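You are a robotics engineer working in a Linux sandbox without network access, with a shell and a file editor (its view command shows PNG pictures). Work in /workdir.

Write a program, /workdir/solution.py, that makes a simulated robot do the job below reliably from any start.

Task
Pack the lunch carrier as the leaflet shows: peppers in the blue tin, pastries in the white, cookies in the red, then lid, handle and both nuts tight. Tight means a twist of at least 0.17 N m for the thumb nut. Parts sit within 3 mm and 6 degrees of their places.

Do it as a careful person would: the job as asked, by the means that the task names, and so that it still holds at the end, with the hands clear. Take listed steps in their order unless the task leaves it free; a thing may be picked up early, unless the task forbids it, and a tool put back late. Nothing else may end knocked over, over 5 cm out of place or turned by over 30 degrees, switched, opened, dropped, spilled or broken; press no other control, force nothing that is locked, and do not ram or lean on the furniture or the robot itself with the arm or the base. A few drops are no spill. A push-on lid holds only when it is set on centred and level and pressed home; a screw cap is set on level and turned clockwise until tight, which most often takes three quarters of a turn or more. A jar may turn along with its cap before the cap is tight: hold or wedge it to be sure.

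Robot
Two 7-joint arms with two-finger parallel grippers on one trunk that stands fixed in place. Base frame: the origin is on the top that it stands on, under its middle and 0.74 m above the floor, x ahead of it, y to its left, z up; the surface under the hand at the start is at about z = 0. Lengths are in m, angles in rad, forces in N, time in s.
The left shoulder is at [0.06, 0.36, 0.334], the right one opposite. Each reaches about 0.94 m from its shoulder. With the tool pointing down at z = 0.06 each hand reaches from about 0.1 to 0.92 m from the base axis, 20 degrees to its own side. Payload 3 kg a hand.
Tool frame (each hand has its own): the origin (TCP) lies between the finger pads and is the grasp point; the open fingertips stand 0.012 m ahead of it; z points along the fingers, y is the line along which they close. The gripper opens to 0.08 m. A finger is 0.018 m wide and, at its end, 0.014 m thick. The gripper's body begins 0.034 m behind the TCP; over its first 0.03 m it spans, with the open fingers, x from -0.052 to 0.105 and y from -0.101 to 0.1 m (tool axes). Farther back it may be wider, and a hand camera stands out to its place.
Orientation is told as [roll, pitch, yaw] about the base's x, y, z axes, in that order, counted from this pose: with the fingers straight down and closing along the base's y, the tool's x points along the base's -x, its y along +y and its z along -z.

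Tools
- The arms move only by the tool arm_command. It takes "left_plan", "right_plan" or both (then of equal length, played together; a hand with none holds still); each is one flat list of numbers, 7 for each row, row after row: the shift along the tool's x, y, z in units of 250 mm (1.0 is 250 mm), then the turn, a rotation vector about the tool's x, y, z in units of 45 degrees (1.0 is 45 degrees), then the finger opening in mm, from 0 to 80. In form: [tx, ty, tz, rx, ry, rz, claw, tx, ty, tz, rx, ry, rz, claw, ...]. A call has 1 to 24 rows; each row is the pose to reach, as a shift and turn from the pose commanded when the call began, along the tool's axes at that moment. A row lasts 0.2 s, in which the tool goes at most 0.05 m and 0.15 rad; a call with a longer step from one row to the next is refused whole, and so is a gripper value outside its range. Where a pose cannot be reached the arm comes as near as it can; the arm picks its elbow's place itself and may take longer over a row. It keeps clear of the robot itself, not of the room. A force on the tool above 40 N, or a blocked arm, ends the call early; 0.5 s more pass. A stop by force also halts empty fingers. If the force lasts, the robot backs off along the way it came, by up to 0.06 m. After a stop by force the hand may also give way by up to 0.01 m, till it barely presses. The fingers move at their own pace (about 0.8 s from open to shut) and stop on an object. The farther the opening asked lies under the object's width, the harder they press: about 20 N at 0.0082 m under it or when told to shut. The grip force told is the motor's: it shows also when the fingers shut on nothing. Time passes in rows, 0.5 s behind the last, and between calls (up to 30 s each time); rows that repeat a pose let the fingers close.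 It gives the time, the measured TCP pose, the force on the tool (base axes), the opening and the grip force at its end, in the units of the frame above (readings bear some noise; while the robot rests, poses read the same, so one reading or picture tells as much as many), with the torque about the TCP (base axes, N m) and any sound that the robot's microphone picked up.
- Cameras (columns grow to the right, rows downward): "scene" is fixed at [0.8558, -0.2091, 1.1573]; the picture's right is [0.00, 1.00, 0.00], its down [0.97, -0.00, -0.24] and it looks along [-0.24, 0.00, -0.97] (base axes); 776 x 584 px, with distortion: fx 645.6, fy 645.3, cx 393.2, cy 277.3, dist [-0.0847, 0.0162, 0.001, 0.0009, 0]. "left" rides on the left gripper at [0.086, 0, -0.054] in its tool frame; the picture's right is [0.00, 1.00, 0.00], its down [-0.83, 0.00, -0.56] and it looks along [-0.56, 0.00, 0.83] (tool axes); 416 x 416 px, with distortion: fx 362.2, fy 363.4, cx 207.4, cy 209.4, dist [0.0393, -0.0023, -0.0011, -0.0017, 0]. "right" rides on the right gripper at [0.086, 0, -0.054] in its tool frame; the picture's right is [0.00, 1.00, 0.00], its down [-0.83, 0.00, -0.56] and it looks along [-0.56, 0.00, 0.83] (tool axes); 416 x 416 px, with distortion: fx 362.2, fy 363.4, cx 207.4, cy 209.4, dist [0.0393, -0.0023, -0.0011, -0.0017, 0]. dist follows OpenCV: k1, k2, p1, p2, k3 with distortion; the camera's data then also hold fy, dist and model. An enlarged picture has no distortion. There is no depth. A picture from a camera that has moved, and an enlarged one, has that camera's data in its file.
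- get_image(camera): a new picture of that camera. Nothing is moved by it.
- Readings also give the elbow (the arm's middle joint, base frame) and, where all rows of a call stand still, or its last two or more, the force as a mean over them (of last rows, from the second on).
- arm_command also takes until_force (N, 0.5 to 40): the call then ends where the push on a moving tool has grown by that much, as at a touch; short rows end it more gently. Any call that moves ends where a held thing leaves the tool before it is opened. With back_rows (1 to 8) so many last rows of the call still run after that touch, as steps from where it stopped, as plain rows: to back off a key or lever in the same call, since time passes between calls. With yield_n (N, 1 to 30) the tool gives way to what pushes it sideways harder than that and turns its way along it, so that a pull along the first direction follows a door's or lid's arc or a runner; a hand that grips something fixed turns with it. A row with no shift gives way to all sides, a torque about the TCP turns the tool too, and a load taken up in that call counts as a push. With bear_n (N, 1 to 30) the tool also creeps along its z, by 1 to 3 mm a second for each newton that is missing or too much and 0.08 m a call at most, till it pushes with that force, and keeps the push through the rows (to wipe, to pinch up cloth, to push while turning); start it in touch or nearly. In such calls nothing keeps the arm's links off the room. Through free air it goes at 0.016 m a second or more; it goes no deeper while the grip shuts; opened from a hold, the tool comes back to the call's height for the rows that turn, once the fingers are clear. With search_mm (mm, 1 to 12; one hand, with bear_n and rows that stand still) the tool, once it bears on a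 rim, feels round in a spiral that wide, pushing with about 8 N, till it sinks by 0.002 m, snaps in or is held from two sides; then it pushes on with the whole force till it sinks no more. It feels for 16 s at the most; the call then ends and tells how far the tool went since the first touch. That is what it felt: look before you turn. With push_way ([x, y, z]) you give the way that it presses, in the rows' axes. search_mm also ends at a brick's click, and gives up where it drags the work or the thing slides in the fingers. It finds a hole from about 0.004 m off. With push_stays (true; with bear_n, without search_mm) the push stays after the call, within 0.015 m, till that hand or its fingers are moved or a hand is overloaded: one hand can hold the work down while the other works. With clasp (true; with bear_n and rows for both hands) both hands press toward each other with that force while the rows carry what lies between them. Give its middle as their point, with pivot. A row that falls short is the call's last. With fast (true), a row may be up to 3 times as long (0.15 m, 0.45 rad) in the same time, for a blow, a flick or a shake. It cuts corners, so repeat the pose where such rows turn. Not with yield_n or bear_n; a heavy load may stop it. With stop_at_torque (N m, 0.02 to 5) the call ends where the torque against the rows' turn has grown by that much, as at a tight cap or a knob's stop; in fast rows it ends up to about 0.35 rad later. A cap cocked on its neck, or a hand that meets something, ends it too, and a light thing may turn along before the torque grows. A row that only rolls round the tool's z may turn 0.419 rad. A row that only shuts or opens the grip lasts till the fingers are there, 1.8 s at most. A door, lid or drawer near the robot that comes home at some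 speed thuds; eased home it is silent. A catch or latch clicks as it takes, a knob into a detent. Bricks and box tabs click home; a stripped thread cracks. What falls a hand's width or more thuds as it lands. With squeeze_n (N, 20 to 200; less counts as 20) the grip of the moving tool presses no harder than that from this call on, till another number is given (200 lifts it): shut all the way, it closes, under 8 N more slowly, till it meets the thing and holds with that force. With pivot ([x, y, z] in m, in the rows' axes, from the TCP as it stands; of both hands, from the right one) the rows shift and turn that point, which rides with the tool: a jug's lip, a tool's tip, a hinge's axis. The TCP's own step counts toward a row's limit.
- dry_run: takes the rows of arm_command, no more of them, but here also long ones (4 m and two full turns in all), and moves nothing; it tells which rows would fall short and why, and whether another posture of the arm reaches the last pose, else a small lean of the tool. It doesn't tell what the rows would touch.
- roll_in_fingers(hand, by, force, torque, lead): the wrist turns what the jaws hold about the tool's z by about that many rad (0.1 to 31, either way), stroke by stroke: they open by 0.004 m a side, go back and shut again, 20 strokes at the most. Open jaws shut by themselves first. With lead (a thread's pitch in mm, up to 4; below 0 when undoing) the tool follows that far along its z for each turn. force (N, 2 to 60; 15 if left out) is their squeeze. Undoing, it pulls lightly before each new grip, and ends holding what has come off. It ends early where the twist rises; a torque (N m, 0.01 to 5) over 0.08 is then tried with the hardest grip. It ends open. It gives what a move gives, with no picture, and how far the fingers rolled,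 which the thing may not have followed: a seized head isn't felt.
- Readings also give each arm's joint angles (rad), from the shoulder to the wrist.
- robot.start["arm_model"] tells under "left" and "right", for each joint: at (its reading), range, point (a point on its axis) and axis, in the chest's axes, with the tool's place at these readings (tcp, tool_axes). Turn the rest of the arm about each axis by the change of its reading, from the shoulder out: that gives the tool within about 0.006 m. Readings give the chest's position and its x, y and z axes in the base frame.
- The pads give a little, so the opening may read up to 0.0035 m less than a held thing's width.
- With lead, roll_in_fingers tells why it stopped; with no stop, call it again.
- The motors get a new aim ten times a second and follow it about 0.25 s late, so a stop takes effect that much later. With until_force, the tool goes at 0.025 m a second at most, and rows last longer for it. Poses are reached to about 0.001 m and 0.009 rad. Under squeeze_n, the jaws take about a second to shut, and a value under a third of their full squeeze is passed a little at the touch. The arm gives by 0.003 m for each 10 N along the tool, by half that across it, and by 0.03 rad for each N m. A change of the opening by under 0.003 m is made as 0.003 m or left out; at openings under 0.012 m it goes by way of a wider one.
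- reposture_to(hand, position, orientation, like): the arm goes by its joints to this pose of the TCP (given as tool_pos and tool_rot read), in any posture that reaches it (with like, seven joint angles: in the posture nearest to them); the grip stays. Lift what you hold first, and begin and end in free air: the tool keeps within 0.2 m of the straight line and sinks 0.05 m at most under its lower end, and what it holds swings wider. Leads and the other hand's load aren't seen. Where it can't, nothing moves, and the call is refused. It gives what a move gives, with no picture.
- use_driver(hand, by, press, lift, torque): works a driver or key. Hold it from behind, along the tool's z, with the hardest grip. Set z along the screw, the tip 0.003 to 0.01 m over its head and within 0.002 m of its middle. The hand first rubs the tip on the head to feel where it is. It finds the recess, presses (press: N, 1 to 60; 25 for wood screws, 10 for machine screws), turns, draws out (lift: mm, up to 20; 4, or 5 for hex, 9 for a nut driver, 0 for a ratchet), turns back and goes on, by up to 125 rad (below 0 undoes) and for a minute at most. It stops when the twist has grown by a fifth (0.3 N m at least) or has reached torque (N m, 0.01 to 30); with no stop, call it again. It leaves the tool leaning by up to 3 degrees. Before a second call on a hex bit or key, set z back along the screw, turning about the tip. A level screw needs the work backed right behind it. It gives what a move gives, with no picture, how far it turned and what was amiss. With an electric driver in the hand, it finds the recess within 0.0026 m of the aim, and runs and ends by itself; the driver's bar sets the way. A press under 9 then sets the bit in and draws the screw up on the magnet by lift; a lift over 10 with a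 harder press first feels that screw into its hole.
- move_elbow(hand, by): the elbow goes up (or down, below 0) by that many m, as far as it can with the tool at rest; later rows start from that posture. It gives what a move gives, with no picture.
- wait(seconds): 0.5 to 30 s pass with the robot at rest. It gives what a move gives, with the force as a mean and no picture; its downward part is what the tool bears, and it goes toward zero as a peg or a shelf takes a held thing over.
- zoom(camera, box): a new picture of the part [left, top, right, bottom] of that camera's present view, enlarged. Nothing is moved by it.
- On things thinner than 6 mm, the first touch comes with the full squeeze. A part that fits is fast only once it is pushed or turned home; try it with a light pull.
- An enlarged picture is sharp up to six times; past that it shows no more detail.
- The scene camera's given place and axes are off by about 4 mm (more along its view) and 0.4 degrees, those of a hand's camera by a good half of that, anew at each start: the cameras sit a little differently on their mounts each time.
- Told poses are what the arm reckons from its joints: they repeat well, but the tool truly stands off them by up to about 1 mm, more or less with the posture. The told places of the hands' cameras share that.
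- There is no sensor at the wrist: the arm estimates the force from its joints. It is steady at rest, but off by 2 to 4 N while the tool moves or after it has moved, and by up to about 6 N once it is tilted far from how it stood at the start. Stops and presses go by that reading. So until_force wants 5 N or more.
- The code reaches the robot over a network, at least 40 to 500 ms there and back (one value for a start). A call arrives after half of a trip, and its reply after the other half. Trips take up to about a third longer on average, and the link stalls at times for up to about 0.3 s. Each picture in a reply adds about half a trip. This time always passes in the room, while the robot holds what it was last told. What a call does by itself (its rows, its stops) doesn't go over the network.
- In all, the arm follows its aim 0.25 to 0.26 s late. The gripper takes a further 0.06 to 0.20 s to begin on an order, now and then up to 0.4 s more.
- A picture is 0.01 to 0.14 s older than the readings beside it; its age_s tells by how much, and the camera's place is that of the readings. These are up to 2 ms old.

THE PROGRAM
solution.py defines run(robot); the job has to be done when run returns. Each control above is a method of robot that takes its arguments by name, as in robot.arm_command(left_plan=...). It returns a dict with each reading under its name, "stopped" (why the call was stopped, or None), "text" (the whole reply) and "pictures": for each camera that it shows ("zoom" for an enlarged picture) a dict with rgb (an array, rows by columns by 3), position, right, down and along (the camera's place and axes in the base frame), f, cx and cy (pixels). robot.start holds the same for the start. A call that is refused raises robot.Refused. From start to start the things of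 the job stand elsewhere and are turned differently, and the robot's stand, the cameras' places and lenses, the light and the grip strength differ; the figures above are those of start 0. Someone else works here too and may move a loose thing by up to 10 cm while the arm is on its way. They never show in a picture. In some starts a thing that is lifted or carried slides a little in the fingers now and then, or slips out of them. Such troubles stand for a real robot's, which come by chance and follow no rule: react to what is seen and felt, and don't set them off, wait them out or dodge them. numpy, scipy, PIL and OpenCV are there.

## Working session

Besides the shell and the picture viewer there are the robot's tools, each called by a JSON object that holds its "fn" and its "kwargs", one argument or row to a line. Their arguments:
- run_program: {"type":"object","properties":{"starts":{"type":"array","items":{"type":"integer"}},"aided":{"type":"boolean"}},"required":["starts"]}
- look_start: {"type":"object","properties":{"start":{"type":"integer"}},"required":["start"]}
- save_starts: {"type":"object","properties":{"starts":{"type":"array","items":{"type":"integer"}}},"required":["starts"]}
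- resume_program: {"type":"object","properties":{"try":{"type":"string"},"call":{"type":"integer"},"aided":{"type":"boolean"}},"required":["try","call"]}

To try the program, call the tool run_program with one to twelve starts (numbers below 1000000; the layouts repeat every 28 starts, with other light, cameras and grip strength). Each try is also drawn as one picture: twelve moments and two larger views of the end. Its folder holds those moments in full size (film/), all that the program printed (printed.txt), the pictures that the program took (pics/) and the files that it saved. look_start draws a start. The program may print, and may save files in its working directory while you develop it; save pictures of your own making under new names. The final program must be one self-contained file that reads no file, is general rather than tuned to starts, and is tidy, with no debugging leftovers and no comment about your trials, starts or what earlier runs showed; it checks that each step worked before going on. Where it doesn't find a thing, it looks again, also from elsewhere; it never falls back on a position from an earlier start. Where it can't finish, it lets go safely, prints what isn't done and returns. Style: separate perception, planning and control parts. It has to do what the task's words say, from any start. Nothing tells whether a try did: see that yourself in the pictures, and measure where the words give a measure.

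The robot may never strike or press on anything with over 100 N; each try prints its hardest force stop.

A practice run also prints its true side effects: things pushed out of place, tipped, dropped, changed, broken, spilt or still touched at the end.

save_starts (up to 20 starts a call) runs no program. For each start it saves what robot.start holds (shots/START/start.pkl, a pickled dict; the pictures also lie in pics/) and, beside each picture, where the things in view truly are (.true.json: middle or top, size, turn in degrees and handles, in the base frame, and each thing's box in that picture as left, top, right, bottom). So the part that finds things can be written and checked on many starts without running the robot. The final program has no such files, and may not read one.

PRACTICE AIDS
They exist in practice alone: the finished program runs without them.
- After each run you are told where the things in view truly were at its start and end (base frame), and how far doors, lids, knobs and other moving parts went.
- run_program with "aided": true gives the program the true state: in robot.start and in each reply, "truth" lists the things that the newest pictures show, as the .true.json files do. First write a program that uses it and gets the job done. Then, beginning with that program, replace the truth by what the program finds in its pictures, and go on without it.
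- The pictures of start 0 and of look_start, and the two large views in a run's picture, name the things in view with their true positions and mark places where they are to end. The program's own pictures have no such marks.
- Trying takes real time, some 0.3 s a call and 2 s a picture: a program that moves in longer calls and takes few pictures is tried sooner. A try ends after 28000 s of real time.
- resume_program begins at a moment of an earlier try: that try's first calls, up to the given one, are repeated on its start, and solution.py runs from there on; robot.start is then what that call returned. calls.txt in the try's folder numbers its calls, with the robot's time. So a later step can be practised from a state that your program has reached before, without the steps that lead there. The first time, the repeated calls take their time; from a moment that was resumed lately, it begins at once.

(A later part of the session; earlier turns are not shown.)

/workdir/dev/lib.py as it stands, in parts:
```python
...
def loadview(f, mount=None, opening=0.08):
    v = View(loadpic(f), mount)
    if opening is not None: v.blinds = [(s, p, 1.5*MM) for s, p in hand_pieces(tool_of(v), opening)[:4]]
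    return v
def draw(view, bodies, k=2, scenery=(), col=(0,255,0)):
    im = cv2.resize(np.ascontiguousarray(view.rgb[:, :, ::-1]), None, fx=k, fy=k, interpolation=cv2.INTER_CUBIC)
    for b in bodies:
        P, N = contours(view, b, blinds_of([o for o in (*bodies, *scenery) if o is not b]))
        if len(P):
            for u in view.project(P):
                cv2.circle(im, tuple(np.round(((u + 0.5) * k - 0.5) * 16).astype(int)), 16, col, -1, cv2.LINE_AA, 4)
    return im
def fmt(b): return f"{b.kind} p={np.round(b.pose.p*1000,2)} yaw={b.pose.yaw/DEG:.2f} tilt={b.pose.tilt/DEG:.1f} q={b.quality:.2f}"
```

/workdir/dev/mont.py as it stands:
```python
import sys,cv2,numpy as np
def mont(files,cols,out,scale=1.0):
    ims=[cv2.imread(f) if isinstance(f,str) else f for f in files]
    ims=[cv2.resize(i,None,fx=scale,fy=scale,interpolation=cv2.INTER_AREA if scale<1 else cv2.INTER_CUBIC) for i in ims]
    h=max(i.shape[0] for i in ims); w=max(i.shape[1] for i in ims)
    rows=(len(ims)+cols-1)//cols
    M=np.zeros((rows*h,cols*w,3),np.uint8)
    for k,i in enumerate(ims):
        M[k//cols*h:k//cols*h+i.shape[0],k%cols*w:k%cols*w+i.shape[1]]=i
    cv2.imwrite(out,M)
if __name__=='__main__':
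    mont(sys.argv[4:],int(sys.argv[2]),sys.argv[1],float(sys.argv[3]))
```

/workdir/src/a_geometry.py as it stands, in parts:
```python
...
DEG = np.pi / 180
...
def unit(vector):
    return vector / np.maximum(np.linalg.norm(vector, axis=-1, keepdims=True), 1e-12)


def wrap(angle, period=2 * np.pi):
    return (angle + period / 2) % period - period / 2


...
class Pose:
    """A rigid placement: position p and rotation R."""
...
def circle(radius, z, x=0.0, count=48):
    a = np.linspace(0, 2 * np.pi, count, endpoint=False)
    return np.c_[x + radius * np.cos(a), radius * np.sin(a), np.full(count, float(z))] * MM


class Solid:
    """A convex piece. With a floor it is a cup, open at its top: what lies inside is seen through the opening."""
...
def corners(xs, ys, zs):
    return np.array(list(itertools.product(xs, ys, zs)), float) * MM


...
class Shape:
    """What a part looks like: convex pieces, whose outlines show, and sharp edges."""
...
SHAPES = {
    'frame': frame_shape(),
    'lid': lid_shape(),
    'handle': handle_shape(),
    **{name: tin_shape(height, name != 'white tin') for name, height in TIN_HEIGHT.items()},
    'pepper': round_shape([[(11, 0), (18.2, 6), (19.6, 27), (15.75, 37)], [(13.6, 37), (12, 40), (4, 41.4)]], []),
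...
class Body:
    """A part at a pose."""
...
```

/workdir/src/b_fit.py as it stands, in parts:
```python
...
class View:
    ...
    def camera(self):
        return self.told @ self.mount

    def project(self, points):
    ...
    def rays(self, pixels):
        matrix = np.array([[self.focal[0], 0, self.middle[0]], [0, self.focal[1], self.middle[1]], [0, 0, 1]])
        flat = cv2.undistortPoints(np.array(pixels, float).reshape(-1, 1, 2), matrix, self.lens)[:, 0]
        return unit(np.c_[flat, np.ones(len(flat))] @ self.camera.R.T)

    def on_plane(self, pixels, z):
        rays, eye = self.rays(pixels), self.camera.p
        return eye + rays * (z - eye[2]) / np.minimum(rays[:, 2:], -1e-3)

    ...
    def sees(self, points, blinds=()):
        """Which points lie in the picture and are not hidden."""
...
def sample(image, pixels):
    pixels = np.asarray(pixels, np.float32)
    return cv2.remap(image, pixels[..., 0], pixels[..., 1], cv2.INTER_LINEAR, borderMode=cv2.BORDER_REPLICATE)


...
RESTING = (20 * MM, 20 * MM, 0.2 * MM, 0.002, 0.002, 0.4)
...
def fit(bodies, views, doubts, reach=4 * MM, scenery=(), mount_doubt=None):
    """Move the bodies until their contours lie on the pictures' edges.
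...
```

```bash
cd /workdir; ls runs/013_start0/pics | tr '\n' ' '; python3 dev/mont.py v/m.png 4 0.9 runs/013_start{11,12,15,25}/pics/002_left.png runs/013_start{11,12,15,25}/pics/005_left.png runs/013_start{11,12,15,25}/pics/006_right.png
```

```text
000_left.json 000_left.png 000_right.json 000_right.png 000_scene.json 000_scene.png 002_left.json 002_left.png 003_right.json 003_right.png 006_left.json 006_left.png 007_right.json 007_right.png 009_left.json 009_left.png 010_right.json 010_right.png [ WARN:0@0.042] global loadsave.cpp:275 findDecoder imread_('runs/013_start11/pics/005_left.png'): can't open/read file: check file path/integrity
[ WARN:0@0.042] global loadsave.cpp:275 findDecoder imread_('runs/013_start12/pics/005_left.png'): can't open/read file: check file path/integrity
[ WARN:0@0.042] global loadsave.cpp:275 findDecoder imread_('runs/013_start15/pics/005_left.png'): can't open/read file: check file path/integrity
[ WARN:0@0.050] global loadsave.cpp:275 findDecoder imread_('runs/013_start11/pics/006_right.png'): can't open/read file: check file path/integrity
[ WARN:0@0.050] global loadsave.cpp:275 findDecoder imread_('runs/013_start12/pics/006_right.png'): can't open/read file: check file path/integrity
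[ WARN:0@0.050] global loadsave.cpp:275 findDecoder imread_('runs/013_start15/pics/006_right.png'): can't open/read file: check file path/integrity
Traceback (most recent call last):
  File "/workdir/dev/mont.py", line 12, in <module>
    mont(sys.argv[4:],int(sys.argv[2]),sys.argv[1],float(sys.argv[3]))
    ~~~~^^^^^^^^^^^^^^^^^^^^^^^^^^^^^^^^^^^^^^^^^^^^^^^^^^^^^^^^^^^^^^
  File "/workdir/dev/mont.py", line 4, in mont
    ims=[cv2.resize(i,None,fx=scale,fy=scale,interpolation=cv2.INTER_AREA if scale<1 else cv2.INTER_CUBIC) for i in ims]
         ~~~~~~~~~~^^^^^^^^^^^^^^^^^^^^^^^^^^^^^^^^^^^^^^^^^^^^^^^^^^^^^^^^^^^^^^^^^^^^^^^^^^^^^^^^^^^^^^^
cv2.error: OpenCV(4.12.0) /io/opencv/modules/imgproc/src/resize.cpp:4208: error: (-215:Assertion failed) !ssize.empty() in function 'resize'
```

View /workdir/v/m.png

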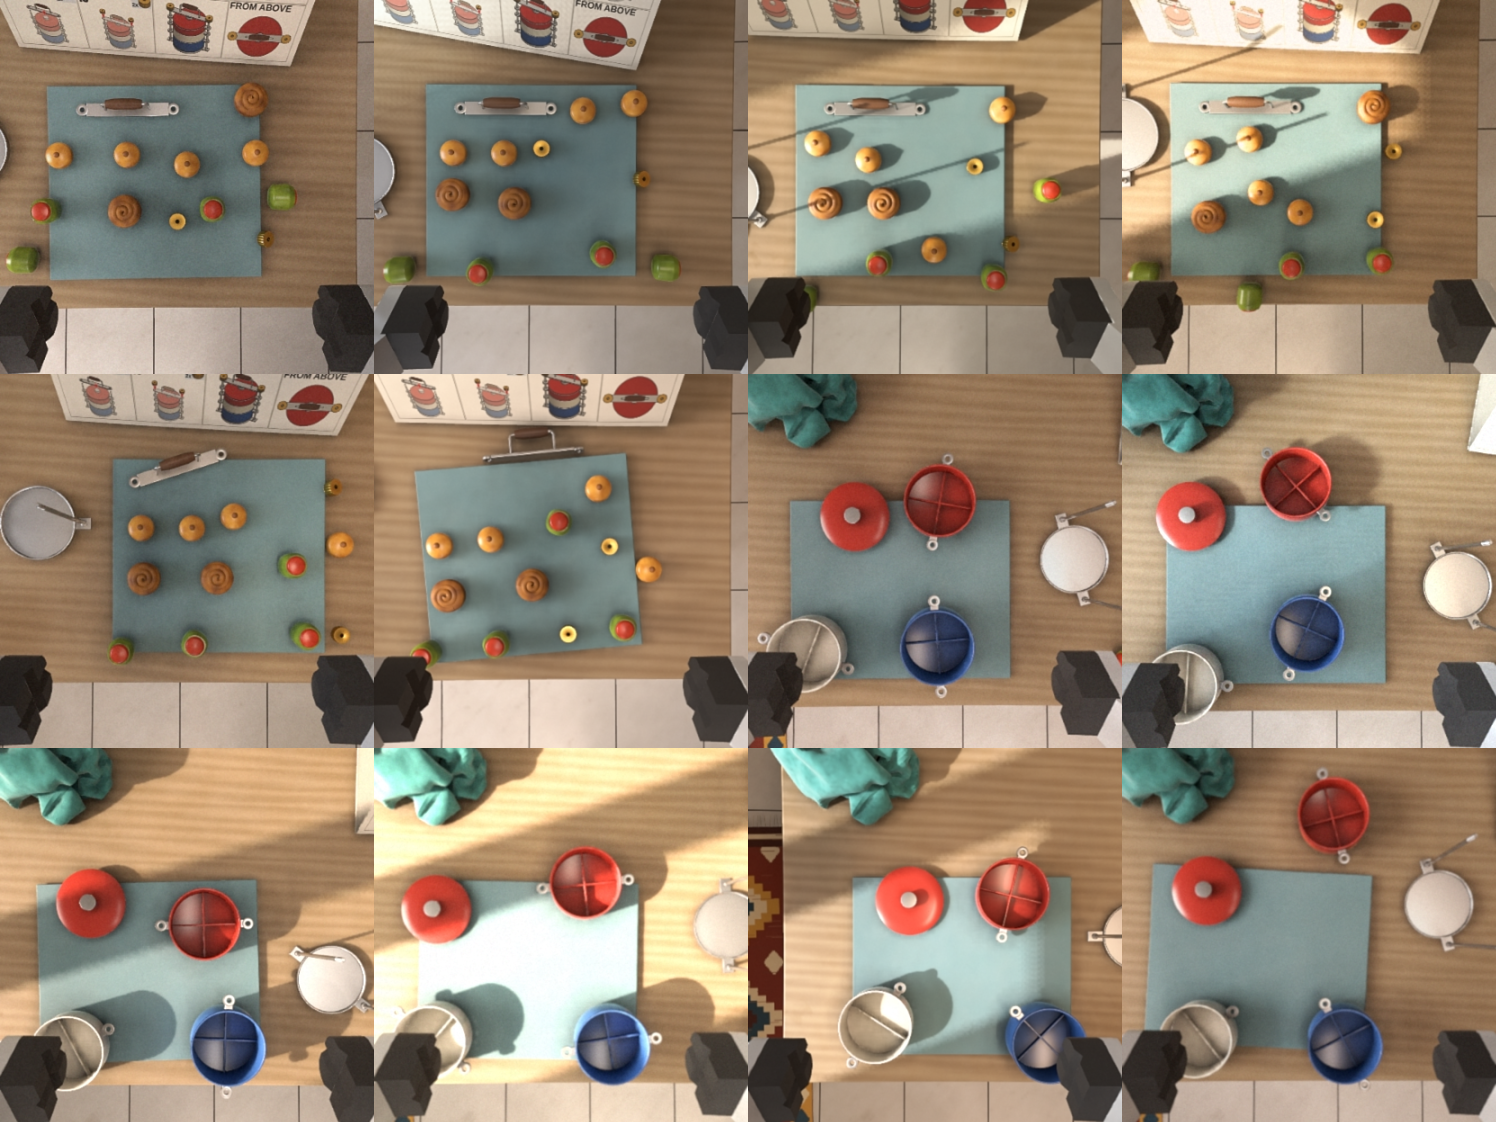

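```bash
cd /workdir && cat >> dev/lib.py <<'E'
def survey_views(d):
    fs = [f for f in sorted(glob.glob(d + '/pics/*.png')) if '000_' not in f][:6]
    return [loadview(f) for f in fs]
def survey_truth(d):
    T = {}
    for l in json.load(open(d + '/truth.json')):
        for t in l: T[(t['name'], round(t['centre'][0], 2), round(t['centre'][1], 2))] = t
    return list(T.values())
E
cat > dev/t5.py <<'E'
from lib import *
ims=[]
for s in (11,12,15,25,8,10):
    V=survey_views(f'runs/013_start{s}')
    xs,ys=np.mgrid[0.15:0.8:0.002,-0.8:0.55:0.002]
    P=np.stack([xs,ys,np.full_like(xs,0.008)],-1).reshape(-1,3)
    acc=np.zeros(xs.shape+(3,)); n=np.zeros(xs.shape)
    for v in V:
        px=v.project(P).reshape(*xs.shape,2); ok=v.sees(P).reshape(xs.shape)
        acc+=sample(v.rgb,px)*ok[...,None]; n+=ok
    ims.append((acc/np.maximum(n,1)[...,None]).astype(np.uint8)[:,:,::-1])
mont(ims,2,'v/m.png',1.0)
for s in (0,1,8,10,11,12,14,15,18,22,25,27):
    print(s,[(t['name'][:5],t['centre'],t['tilt'],t['size'] if 'board' in t['name'] else '', t['yaw']) for t in survey_truth(f'runs/013_start{s}') if 'nut' in t['name'] or 'board' in t['name'] or 'leaf' in t['name']])
E
python3 dev/t5.py
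```

```text
0 []
1 []
8 []
10 []
11 []
12 []
14 []
15 []
18 []
22 []
25 []
27 []
```

```bash
cd /workdir && python3 -c "
import json
for l in json.load(open('runs/013_start0/truth.json')): print(len(l),[t['name'].split()[-1] for t in l])"; python3 -c "
import json
d=json.load(open('runs/008_start0/truth.json'))
for k,l in d.items(): print(k,len(l),[t['name'].split()[-1] for t in l])"
```

```text
16 ['frame', 'tin', 'tin', 'tin', 'pepper', 'pepper', 'pepper', 'pepper', 'pastry', 'pastry', 'cookie', 'cookie', 'cookie', 'cookie', 'lid', 'handle']
16 ['frame', 'tin', 'tin', 'tin', 'pepper', 'pepper', 'pepper', 'pepper', 'pastry', 'pastry', 'cookie', 'cookie', 'cookie', 'cookie', 'lid', 'handle']
16 ['frame', 'tin', 'tin', 'tin', 'pepper', 'pepper', 'pepper', 'pepper', 'pastry', 'pastry', 'cookie', 'cookie', 'cookie', 'cookie', 'lid', 'handle']
16 ['frame', 'tin', 'tin', 'tin', 'pepper', 'pepper', 'pepper', 'pepper', 'pastry', 'pastry', 'cookie', 'cookie', 'cookie', 'cookie', 'lid', 'handle']
16 ['frame', 'tin', 'tin', 'tin', 'pepper', 'pepper', 'pepper', 'pepper', 'pastry', 'pastry', 'cookie', 'cookie', 'cookie', 'cookie', 'lid', 'handle']
16 ['frame', 'tin', 'tin', 'tin', 'pepper', 'pepper', 'pepper', 'pepper', 'pastry', 'pastry', 'cookie', 'cookie', 'cookie', 'cookie', 'lid', 'handle']
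start 16 ['frame', 'tin', 'tin', 'tin', 'pepper', 'pepper', 'pepper', 'pepper', 'pastry', 'pastry', 'cookie', 'cookie', 'cookie', 'cookie', 'lid', 'handle']
l 16 ['frame', 'tin', 'tin', 'tin', 'pepper', 'pepper', 'pepper', 'pepper', 'pastry', 'pastry', 'cookie', 'cookie', 'cookie', 'cookie', 'lid', 'handle']
r 16 ['frame', 'tin', 'tin', 'tin', 'pepper', 'pepper', 'pepper', 'pepper', 'pastry', 'pastry', 'cookie', 'cookie', 'cookie', 'cookie', 'lid', 'handle']
l2 16 ['frame', 'tin', 'tin', 'tin', 'pepper', 'pepper', 'pepper', 'pepper', 'pastry', 'pastry', 'cookie', 'cookie', 'cookie', 'cookie', 'lid', 'handle']
l3 16 ['frame', 'tin', 'tin', 'tin', 'pepper', 'pepper', 'pepper', 'pepper', 'pastry', 'pastry', 'cookie', 'cookie', 'cookie', 'cookie', 'lid', 'handle']
```

View /workdir/v/m.png

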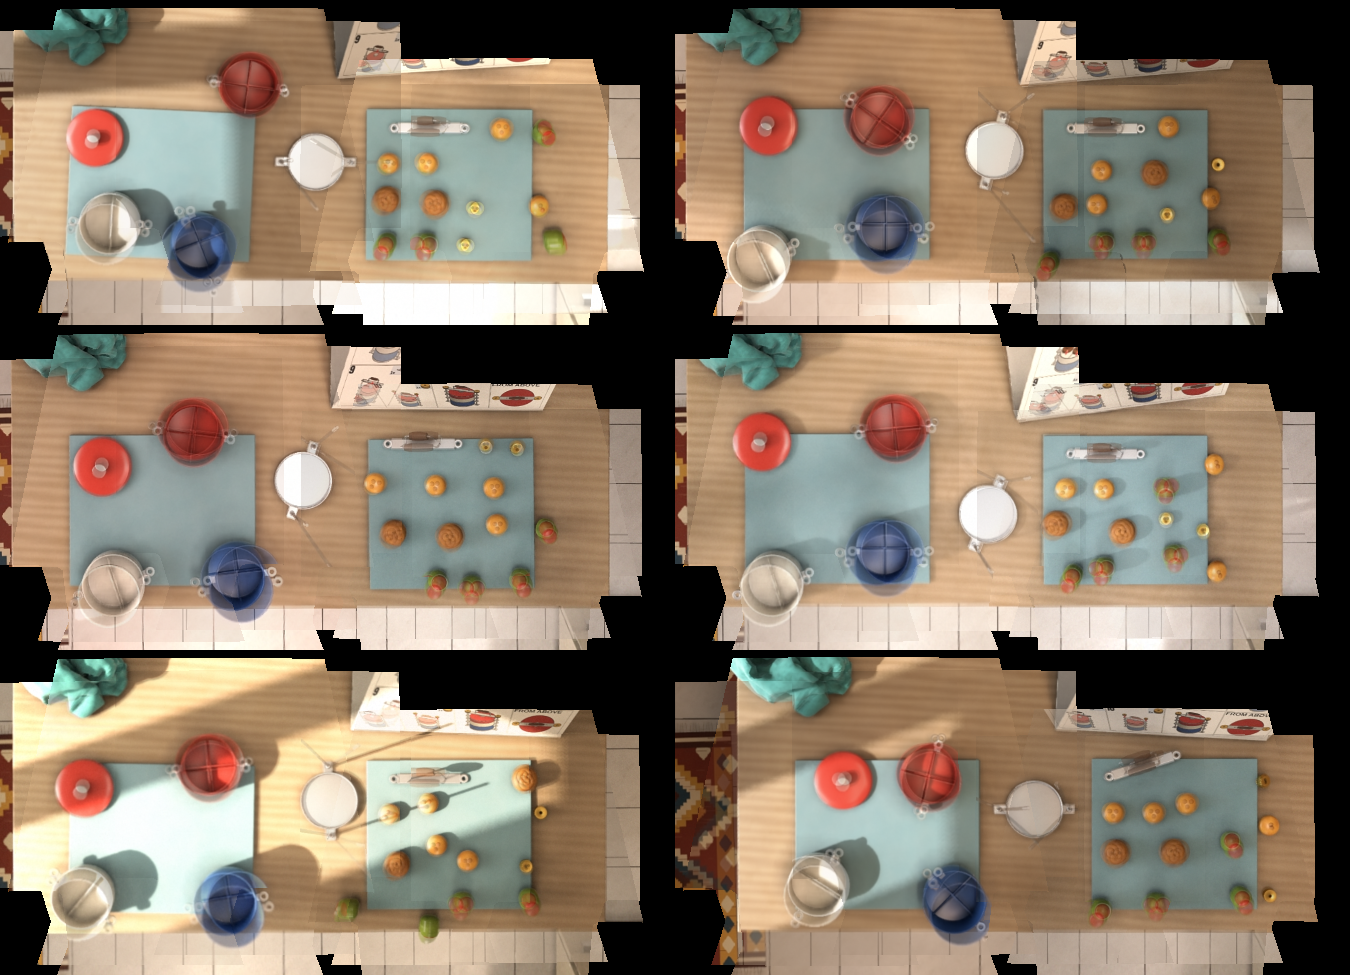

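```bash
cd /workdir && python3 - <<'E'
import sys; sys.path.insert(0,'dev')
from lib import *
ims=[cv2.imread(f'shots/{s}/pics/000_scene.png')[0:230,400:776] for s in (3,5,7,9,13,17)]
mont(ims,3,'v/m.png',1.25)
E
```

```text
(no output)
```

View /workdir/v/m.png

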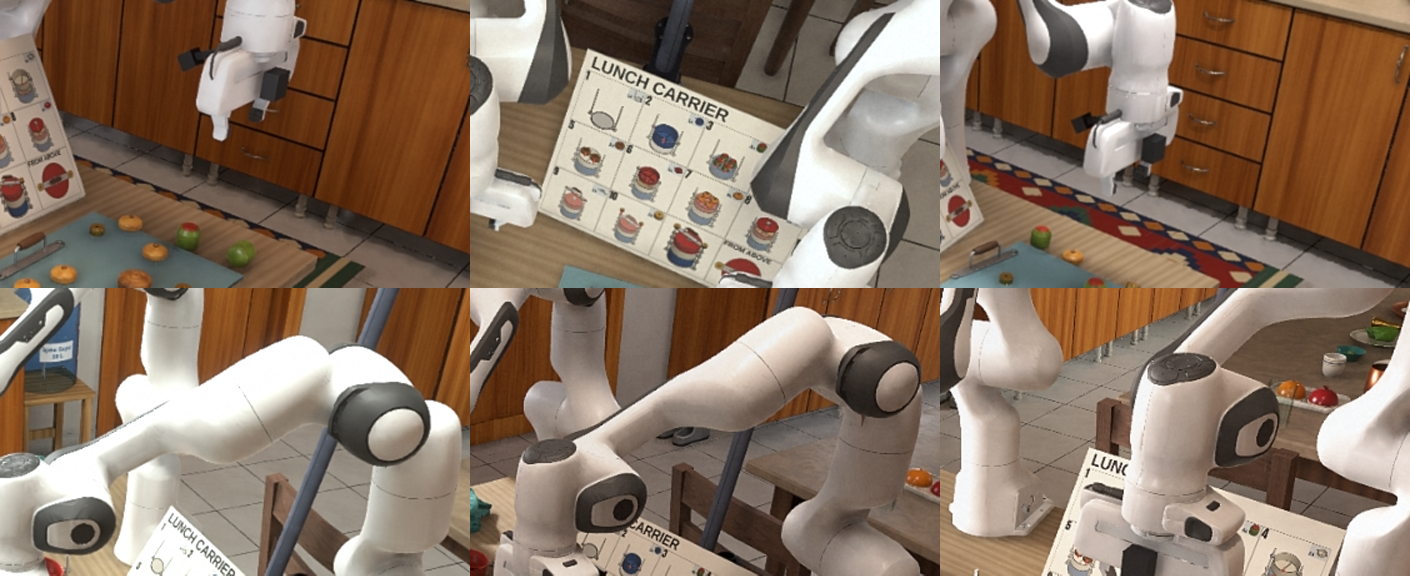

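```bash
cd /workdir && python3 - <<'E'
import sys; sys.path.insert(0,'dev')
from lib import *
v=loadview('shots/5/pics/000_scene.png',opening=None)
bl,b2=v.on_plane([(456,166.4),(576,220)],0.0)
d=unit(b2-bl); r=v.rays([(494.4,40)])[0]; e=v.camera.p
t=((bl-e)@d)/(r@d); tl=e+r*t
n=np.cross(Z,d)
print(bl,b2,tl,(tl-bl)@n,np.linalg.norm(tl-bl))
# top edge direction check gives an independent solution: top edge horizontal and parallel to foot
v=loadview('runs/013_start15/pics/002_left.png')
V=survey_views('runs/013_start15')
ims=[]
for lean,h in ((25,0.30),(30,0.30),(35,0.3)):
    pts=np.vstack([corners((0,),(-215,215),(0,)),corners((-h*1000*np.sin(lean*DEG),),(-215,215),(h*1000*np.cos(lean*DEG),)),corners((-h*1000*np.sin(lean*DEG),),(-215,215),(0,))])
    SHAPES['leaflet']=Shape([Solid(pts)],[],np.zeros(3),0.25,round=False)
    b=Body('leaflet',Pose((0.312,0.078,0)))
    fit([b],V,[RESTING],reach=0.012); print(lean,fmt(b))
    ims+=[draw(V[i],[b],1)[:210] for i in (1,3,4)]
mont(ims,3,'v/m.png',1.0)
E
```

```text
[ 0.2782 -0.1315  0.    ] [0.3221 0.1465 0.    ] [ 0.1662 -0.1138  0.2992] 0.11340792533617838 0.31997701067613227
25 leaflet p=[310.73  79.56   0.  ] yaw=1.70 tilt=0.0 q=0.52
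30 leaflet p=[316.01  76.25   0.04] yaw=-0.13 tilt=0.0 q=0.50
35 leaflet p=[316.08  77.28   0.05] yaw=-0.14 tilt=0.0 q=0.57
```

View /workdir/v/m.png

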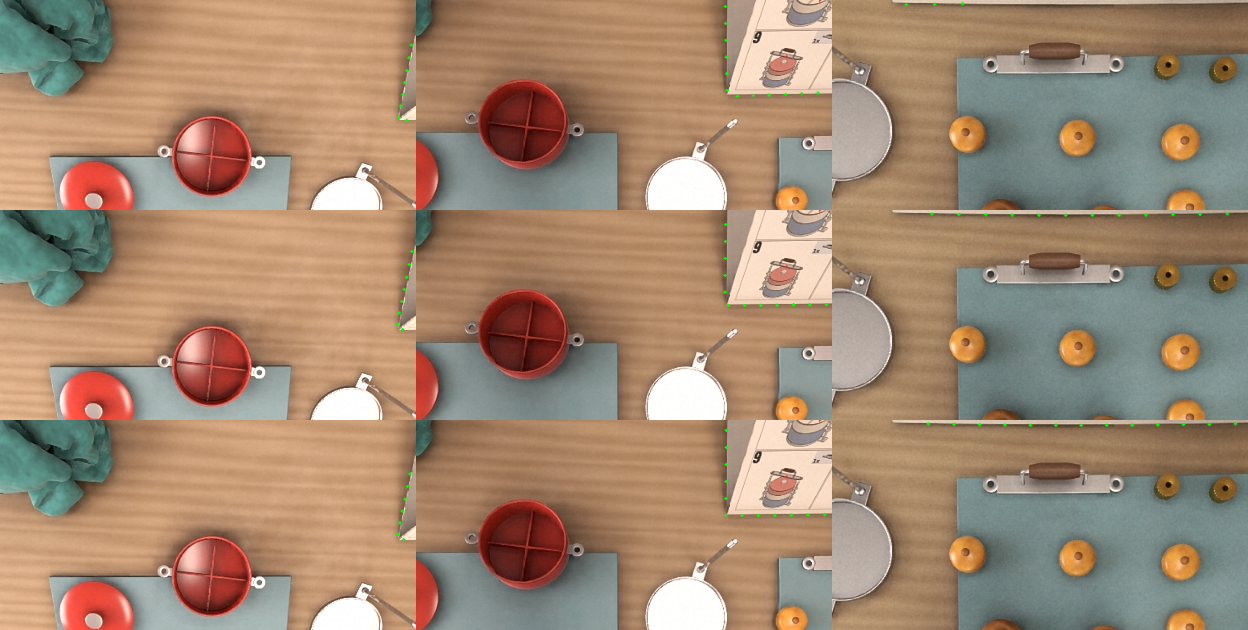

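```bash
cd /workdir && cat > dev/t6.py <<'E'
from lib import *
import collections
KIND = {'carrier frame':'frame','blue food tin':'blue tin','white food tin':'white tin','red food tin':'red tin','stuffed pepper':'pepper','coiled pastry':'pastry','syrup cookie':'cookie','carrier lid':'lid','carrier handle':'handle','thumb nut':'nut'}
R={'frame':40,'blue tin':40,'white tin':40,'red tin':40,'lid':45,'pepper':17,'pastry':20,'cookie':16}
S=collections.defaultdict(list)
def hsv(px):
    h=cv2.cvtColor(px[None].astype(np.float32)/255,cv2.COLOR_RGB2HSV)[0]; h[:,0]=wrap(h[:,0]-120,360)+120; return h
for s in (0,1,8,10,11,12,14,15,18,22,25,27):
    d=f'runs/013_start{s}'; V=survey_views(d)
    for t in survey_truth(d):
        k=KIND[t['name']]
        if k not in R: continue
        c=np.array(t['centre']); 
        if k=='frame': c[2]=0.005
        P=np.vstack([circle(R[k]*f,0,count=24) for f in (0.4,0.7,1)])+c
        for v in V:
            if v.sees(P).all():
                h=hsv(sample(v.rgb,v.project(P)[None])[0]); S[k].append(np.median(h,0))
    for name,pts in (('table',[(0.6,-0.15,0),(0.35,-0.15,0),(0.45,0.35+0.08*(s==10),0),(0.25,-0.5,0)]),('mat',[(0.5,-0.48,0.008),(0.52,0.1,0.008)])):
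        for c in pts:
            P=np.vstack([circle(20*f,0,count=24) for f in (0.4,0.7,1)])+c
            for v in V:
                if v.sees(P).all(): S[name].append(np.median(hsv(sample(v.rgb,v.project(P)[None])[0]),0))
for k,v in S.items():
    v=np.array(v); print(k,len(v),'H',np.percentile(v[:,0],[0,5,50,95,100]).round(0),'S',np.percentile(v[:,1],[0,5,50,95,100]).round(2),'V',np.percentile(v[:,2],[0,5,50,95,100]).round(2))
E
python3 dev/t6.py
```

```text
frame 26 H [ 0.  0. 33. 60. 60.] S [0.   0.   0.05 0.17 0.17] V [0.57 0.68 1.   1.   1.  ]
blue tin 30 H [ 19. 221. 224. 231. 233.] S [0.12 0.13 0.43 0.5  0.52] V [0.25 0.27 0.36 0.54 0.6 ]
white tin 23 H [26. 27. 33. 45. 47.] S [0.14 0.15 0.24 0.29 0.3 ] V [0.56 0.59 0.74 0.83 0.87]
red tin 36 H [ 4.  4.  6.  9. 10.] S [0.48 0.55 0.71 0.76 0.78] V [0.35 0.37 0.53 0.69 0.73]
pepper 114 H [ 9. 10. 22. 70. 72.] S [0.56 0.59 0.65 0.72 0.74] V [0.3  0.4  0.59 0.8  0.91]
pastry 62 H [25. 25. 26. 29. 30.] S [0.57 0.58 0.66 0.69 0.73] V [0.36 0.47 0.65 0.88 0.95]
cookie 129 H [29. 30. 31. 41. 45.] S [0.49 0.54 0.69 0.73 0.74] V [0.56 0.64 0.87 0.99 1.  ]
lid 25 H [4. 5. 5. 6. 6.] S [0.68 0.69 0.74 0.76 0.77] V [0.69 0.7  0.82 0.95 0.99]
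table 131 H [ 26.  28.  30.  42. 109.] S [0.26 0.32 0.42 0.46 0.49] V [0.27 0.48 0.64 0.95 1.  ]
mat 72 H [  0. 131. 173. 186. 193.] S [0.   0.08 0.13 0.22 0.22] V [0.43 0.48 0.62 0.89 1.  ]
```

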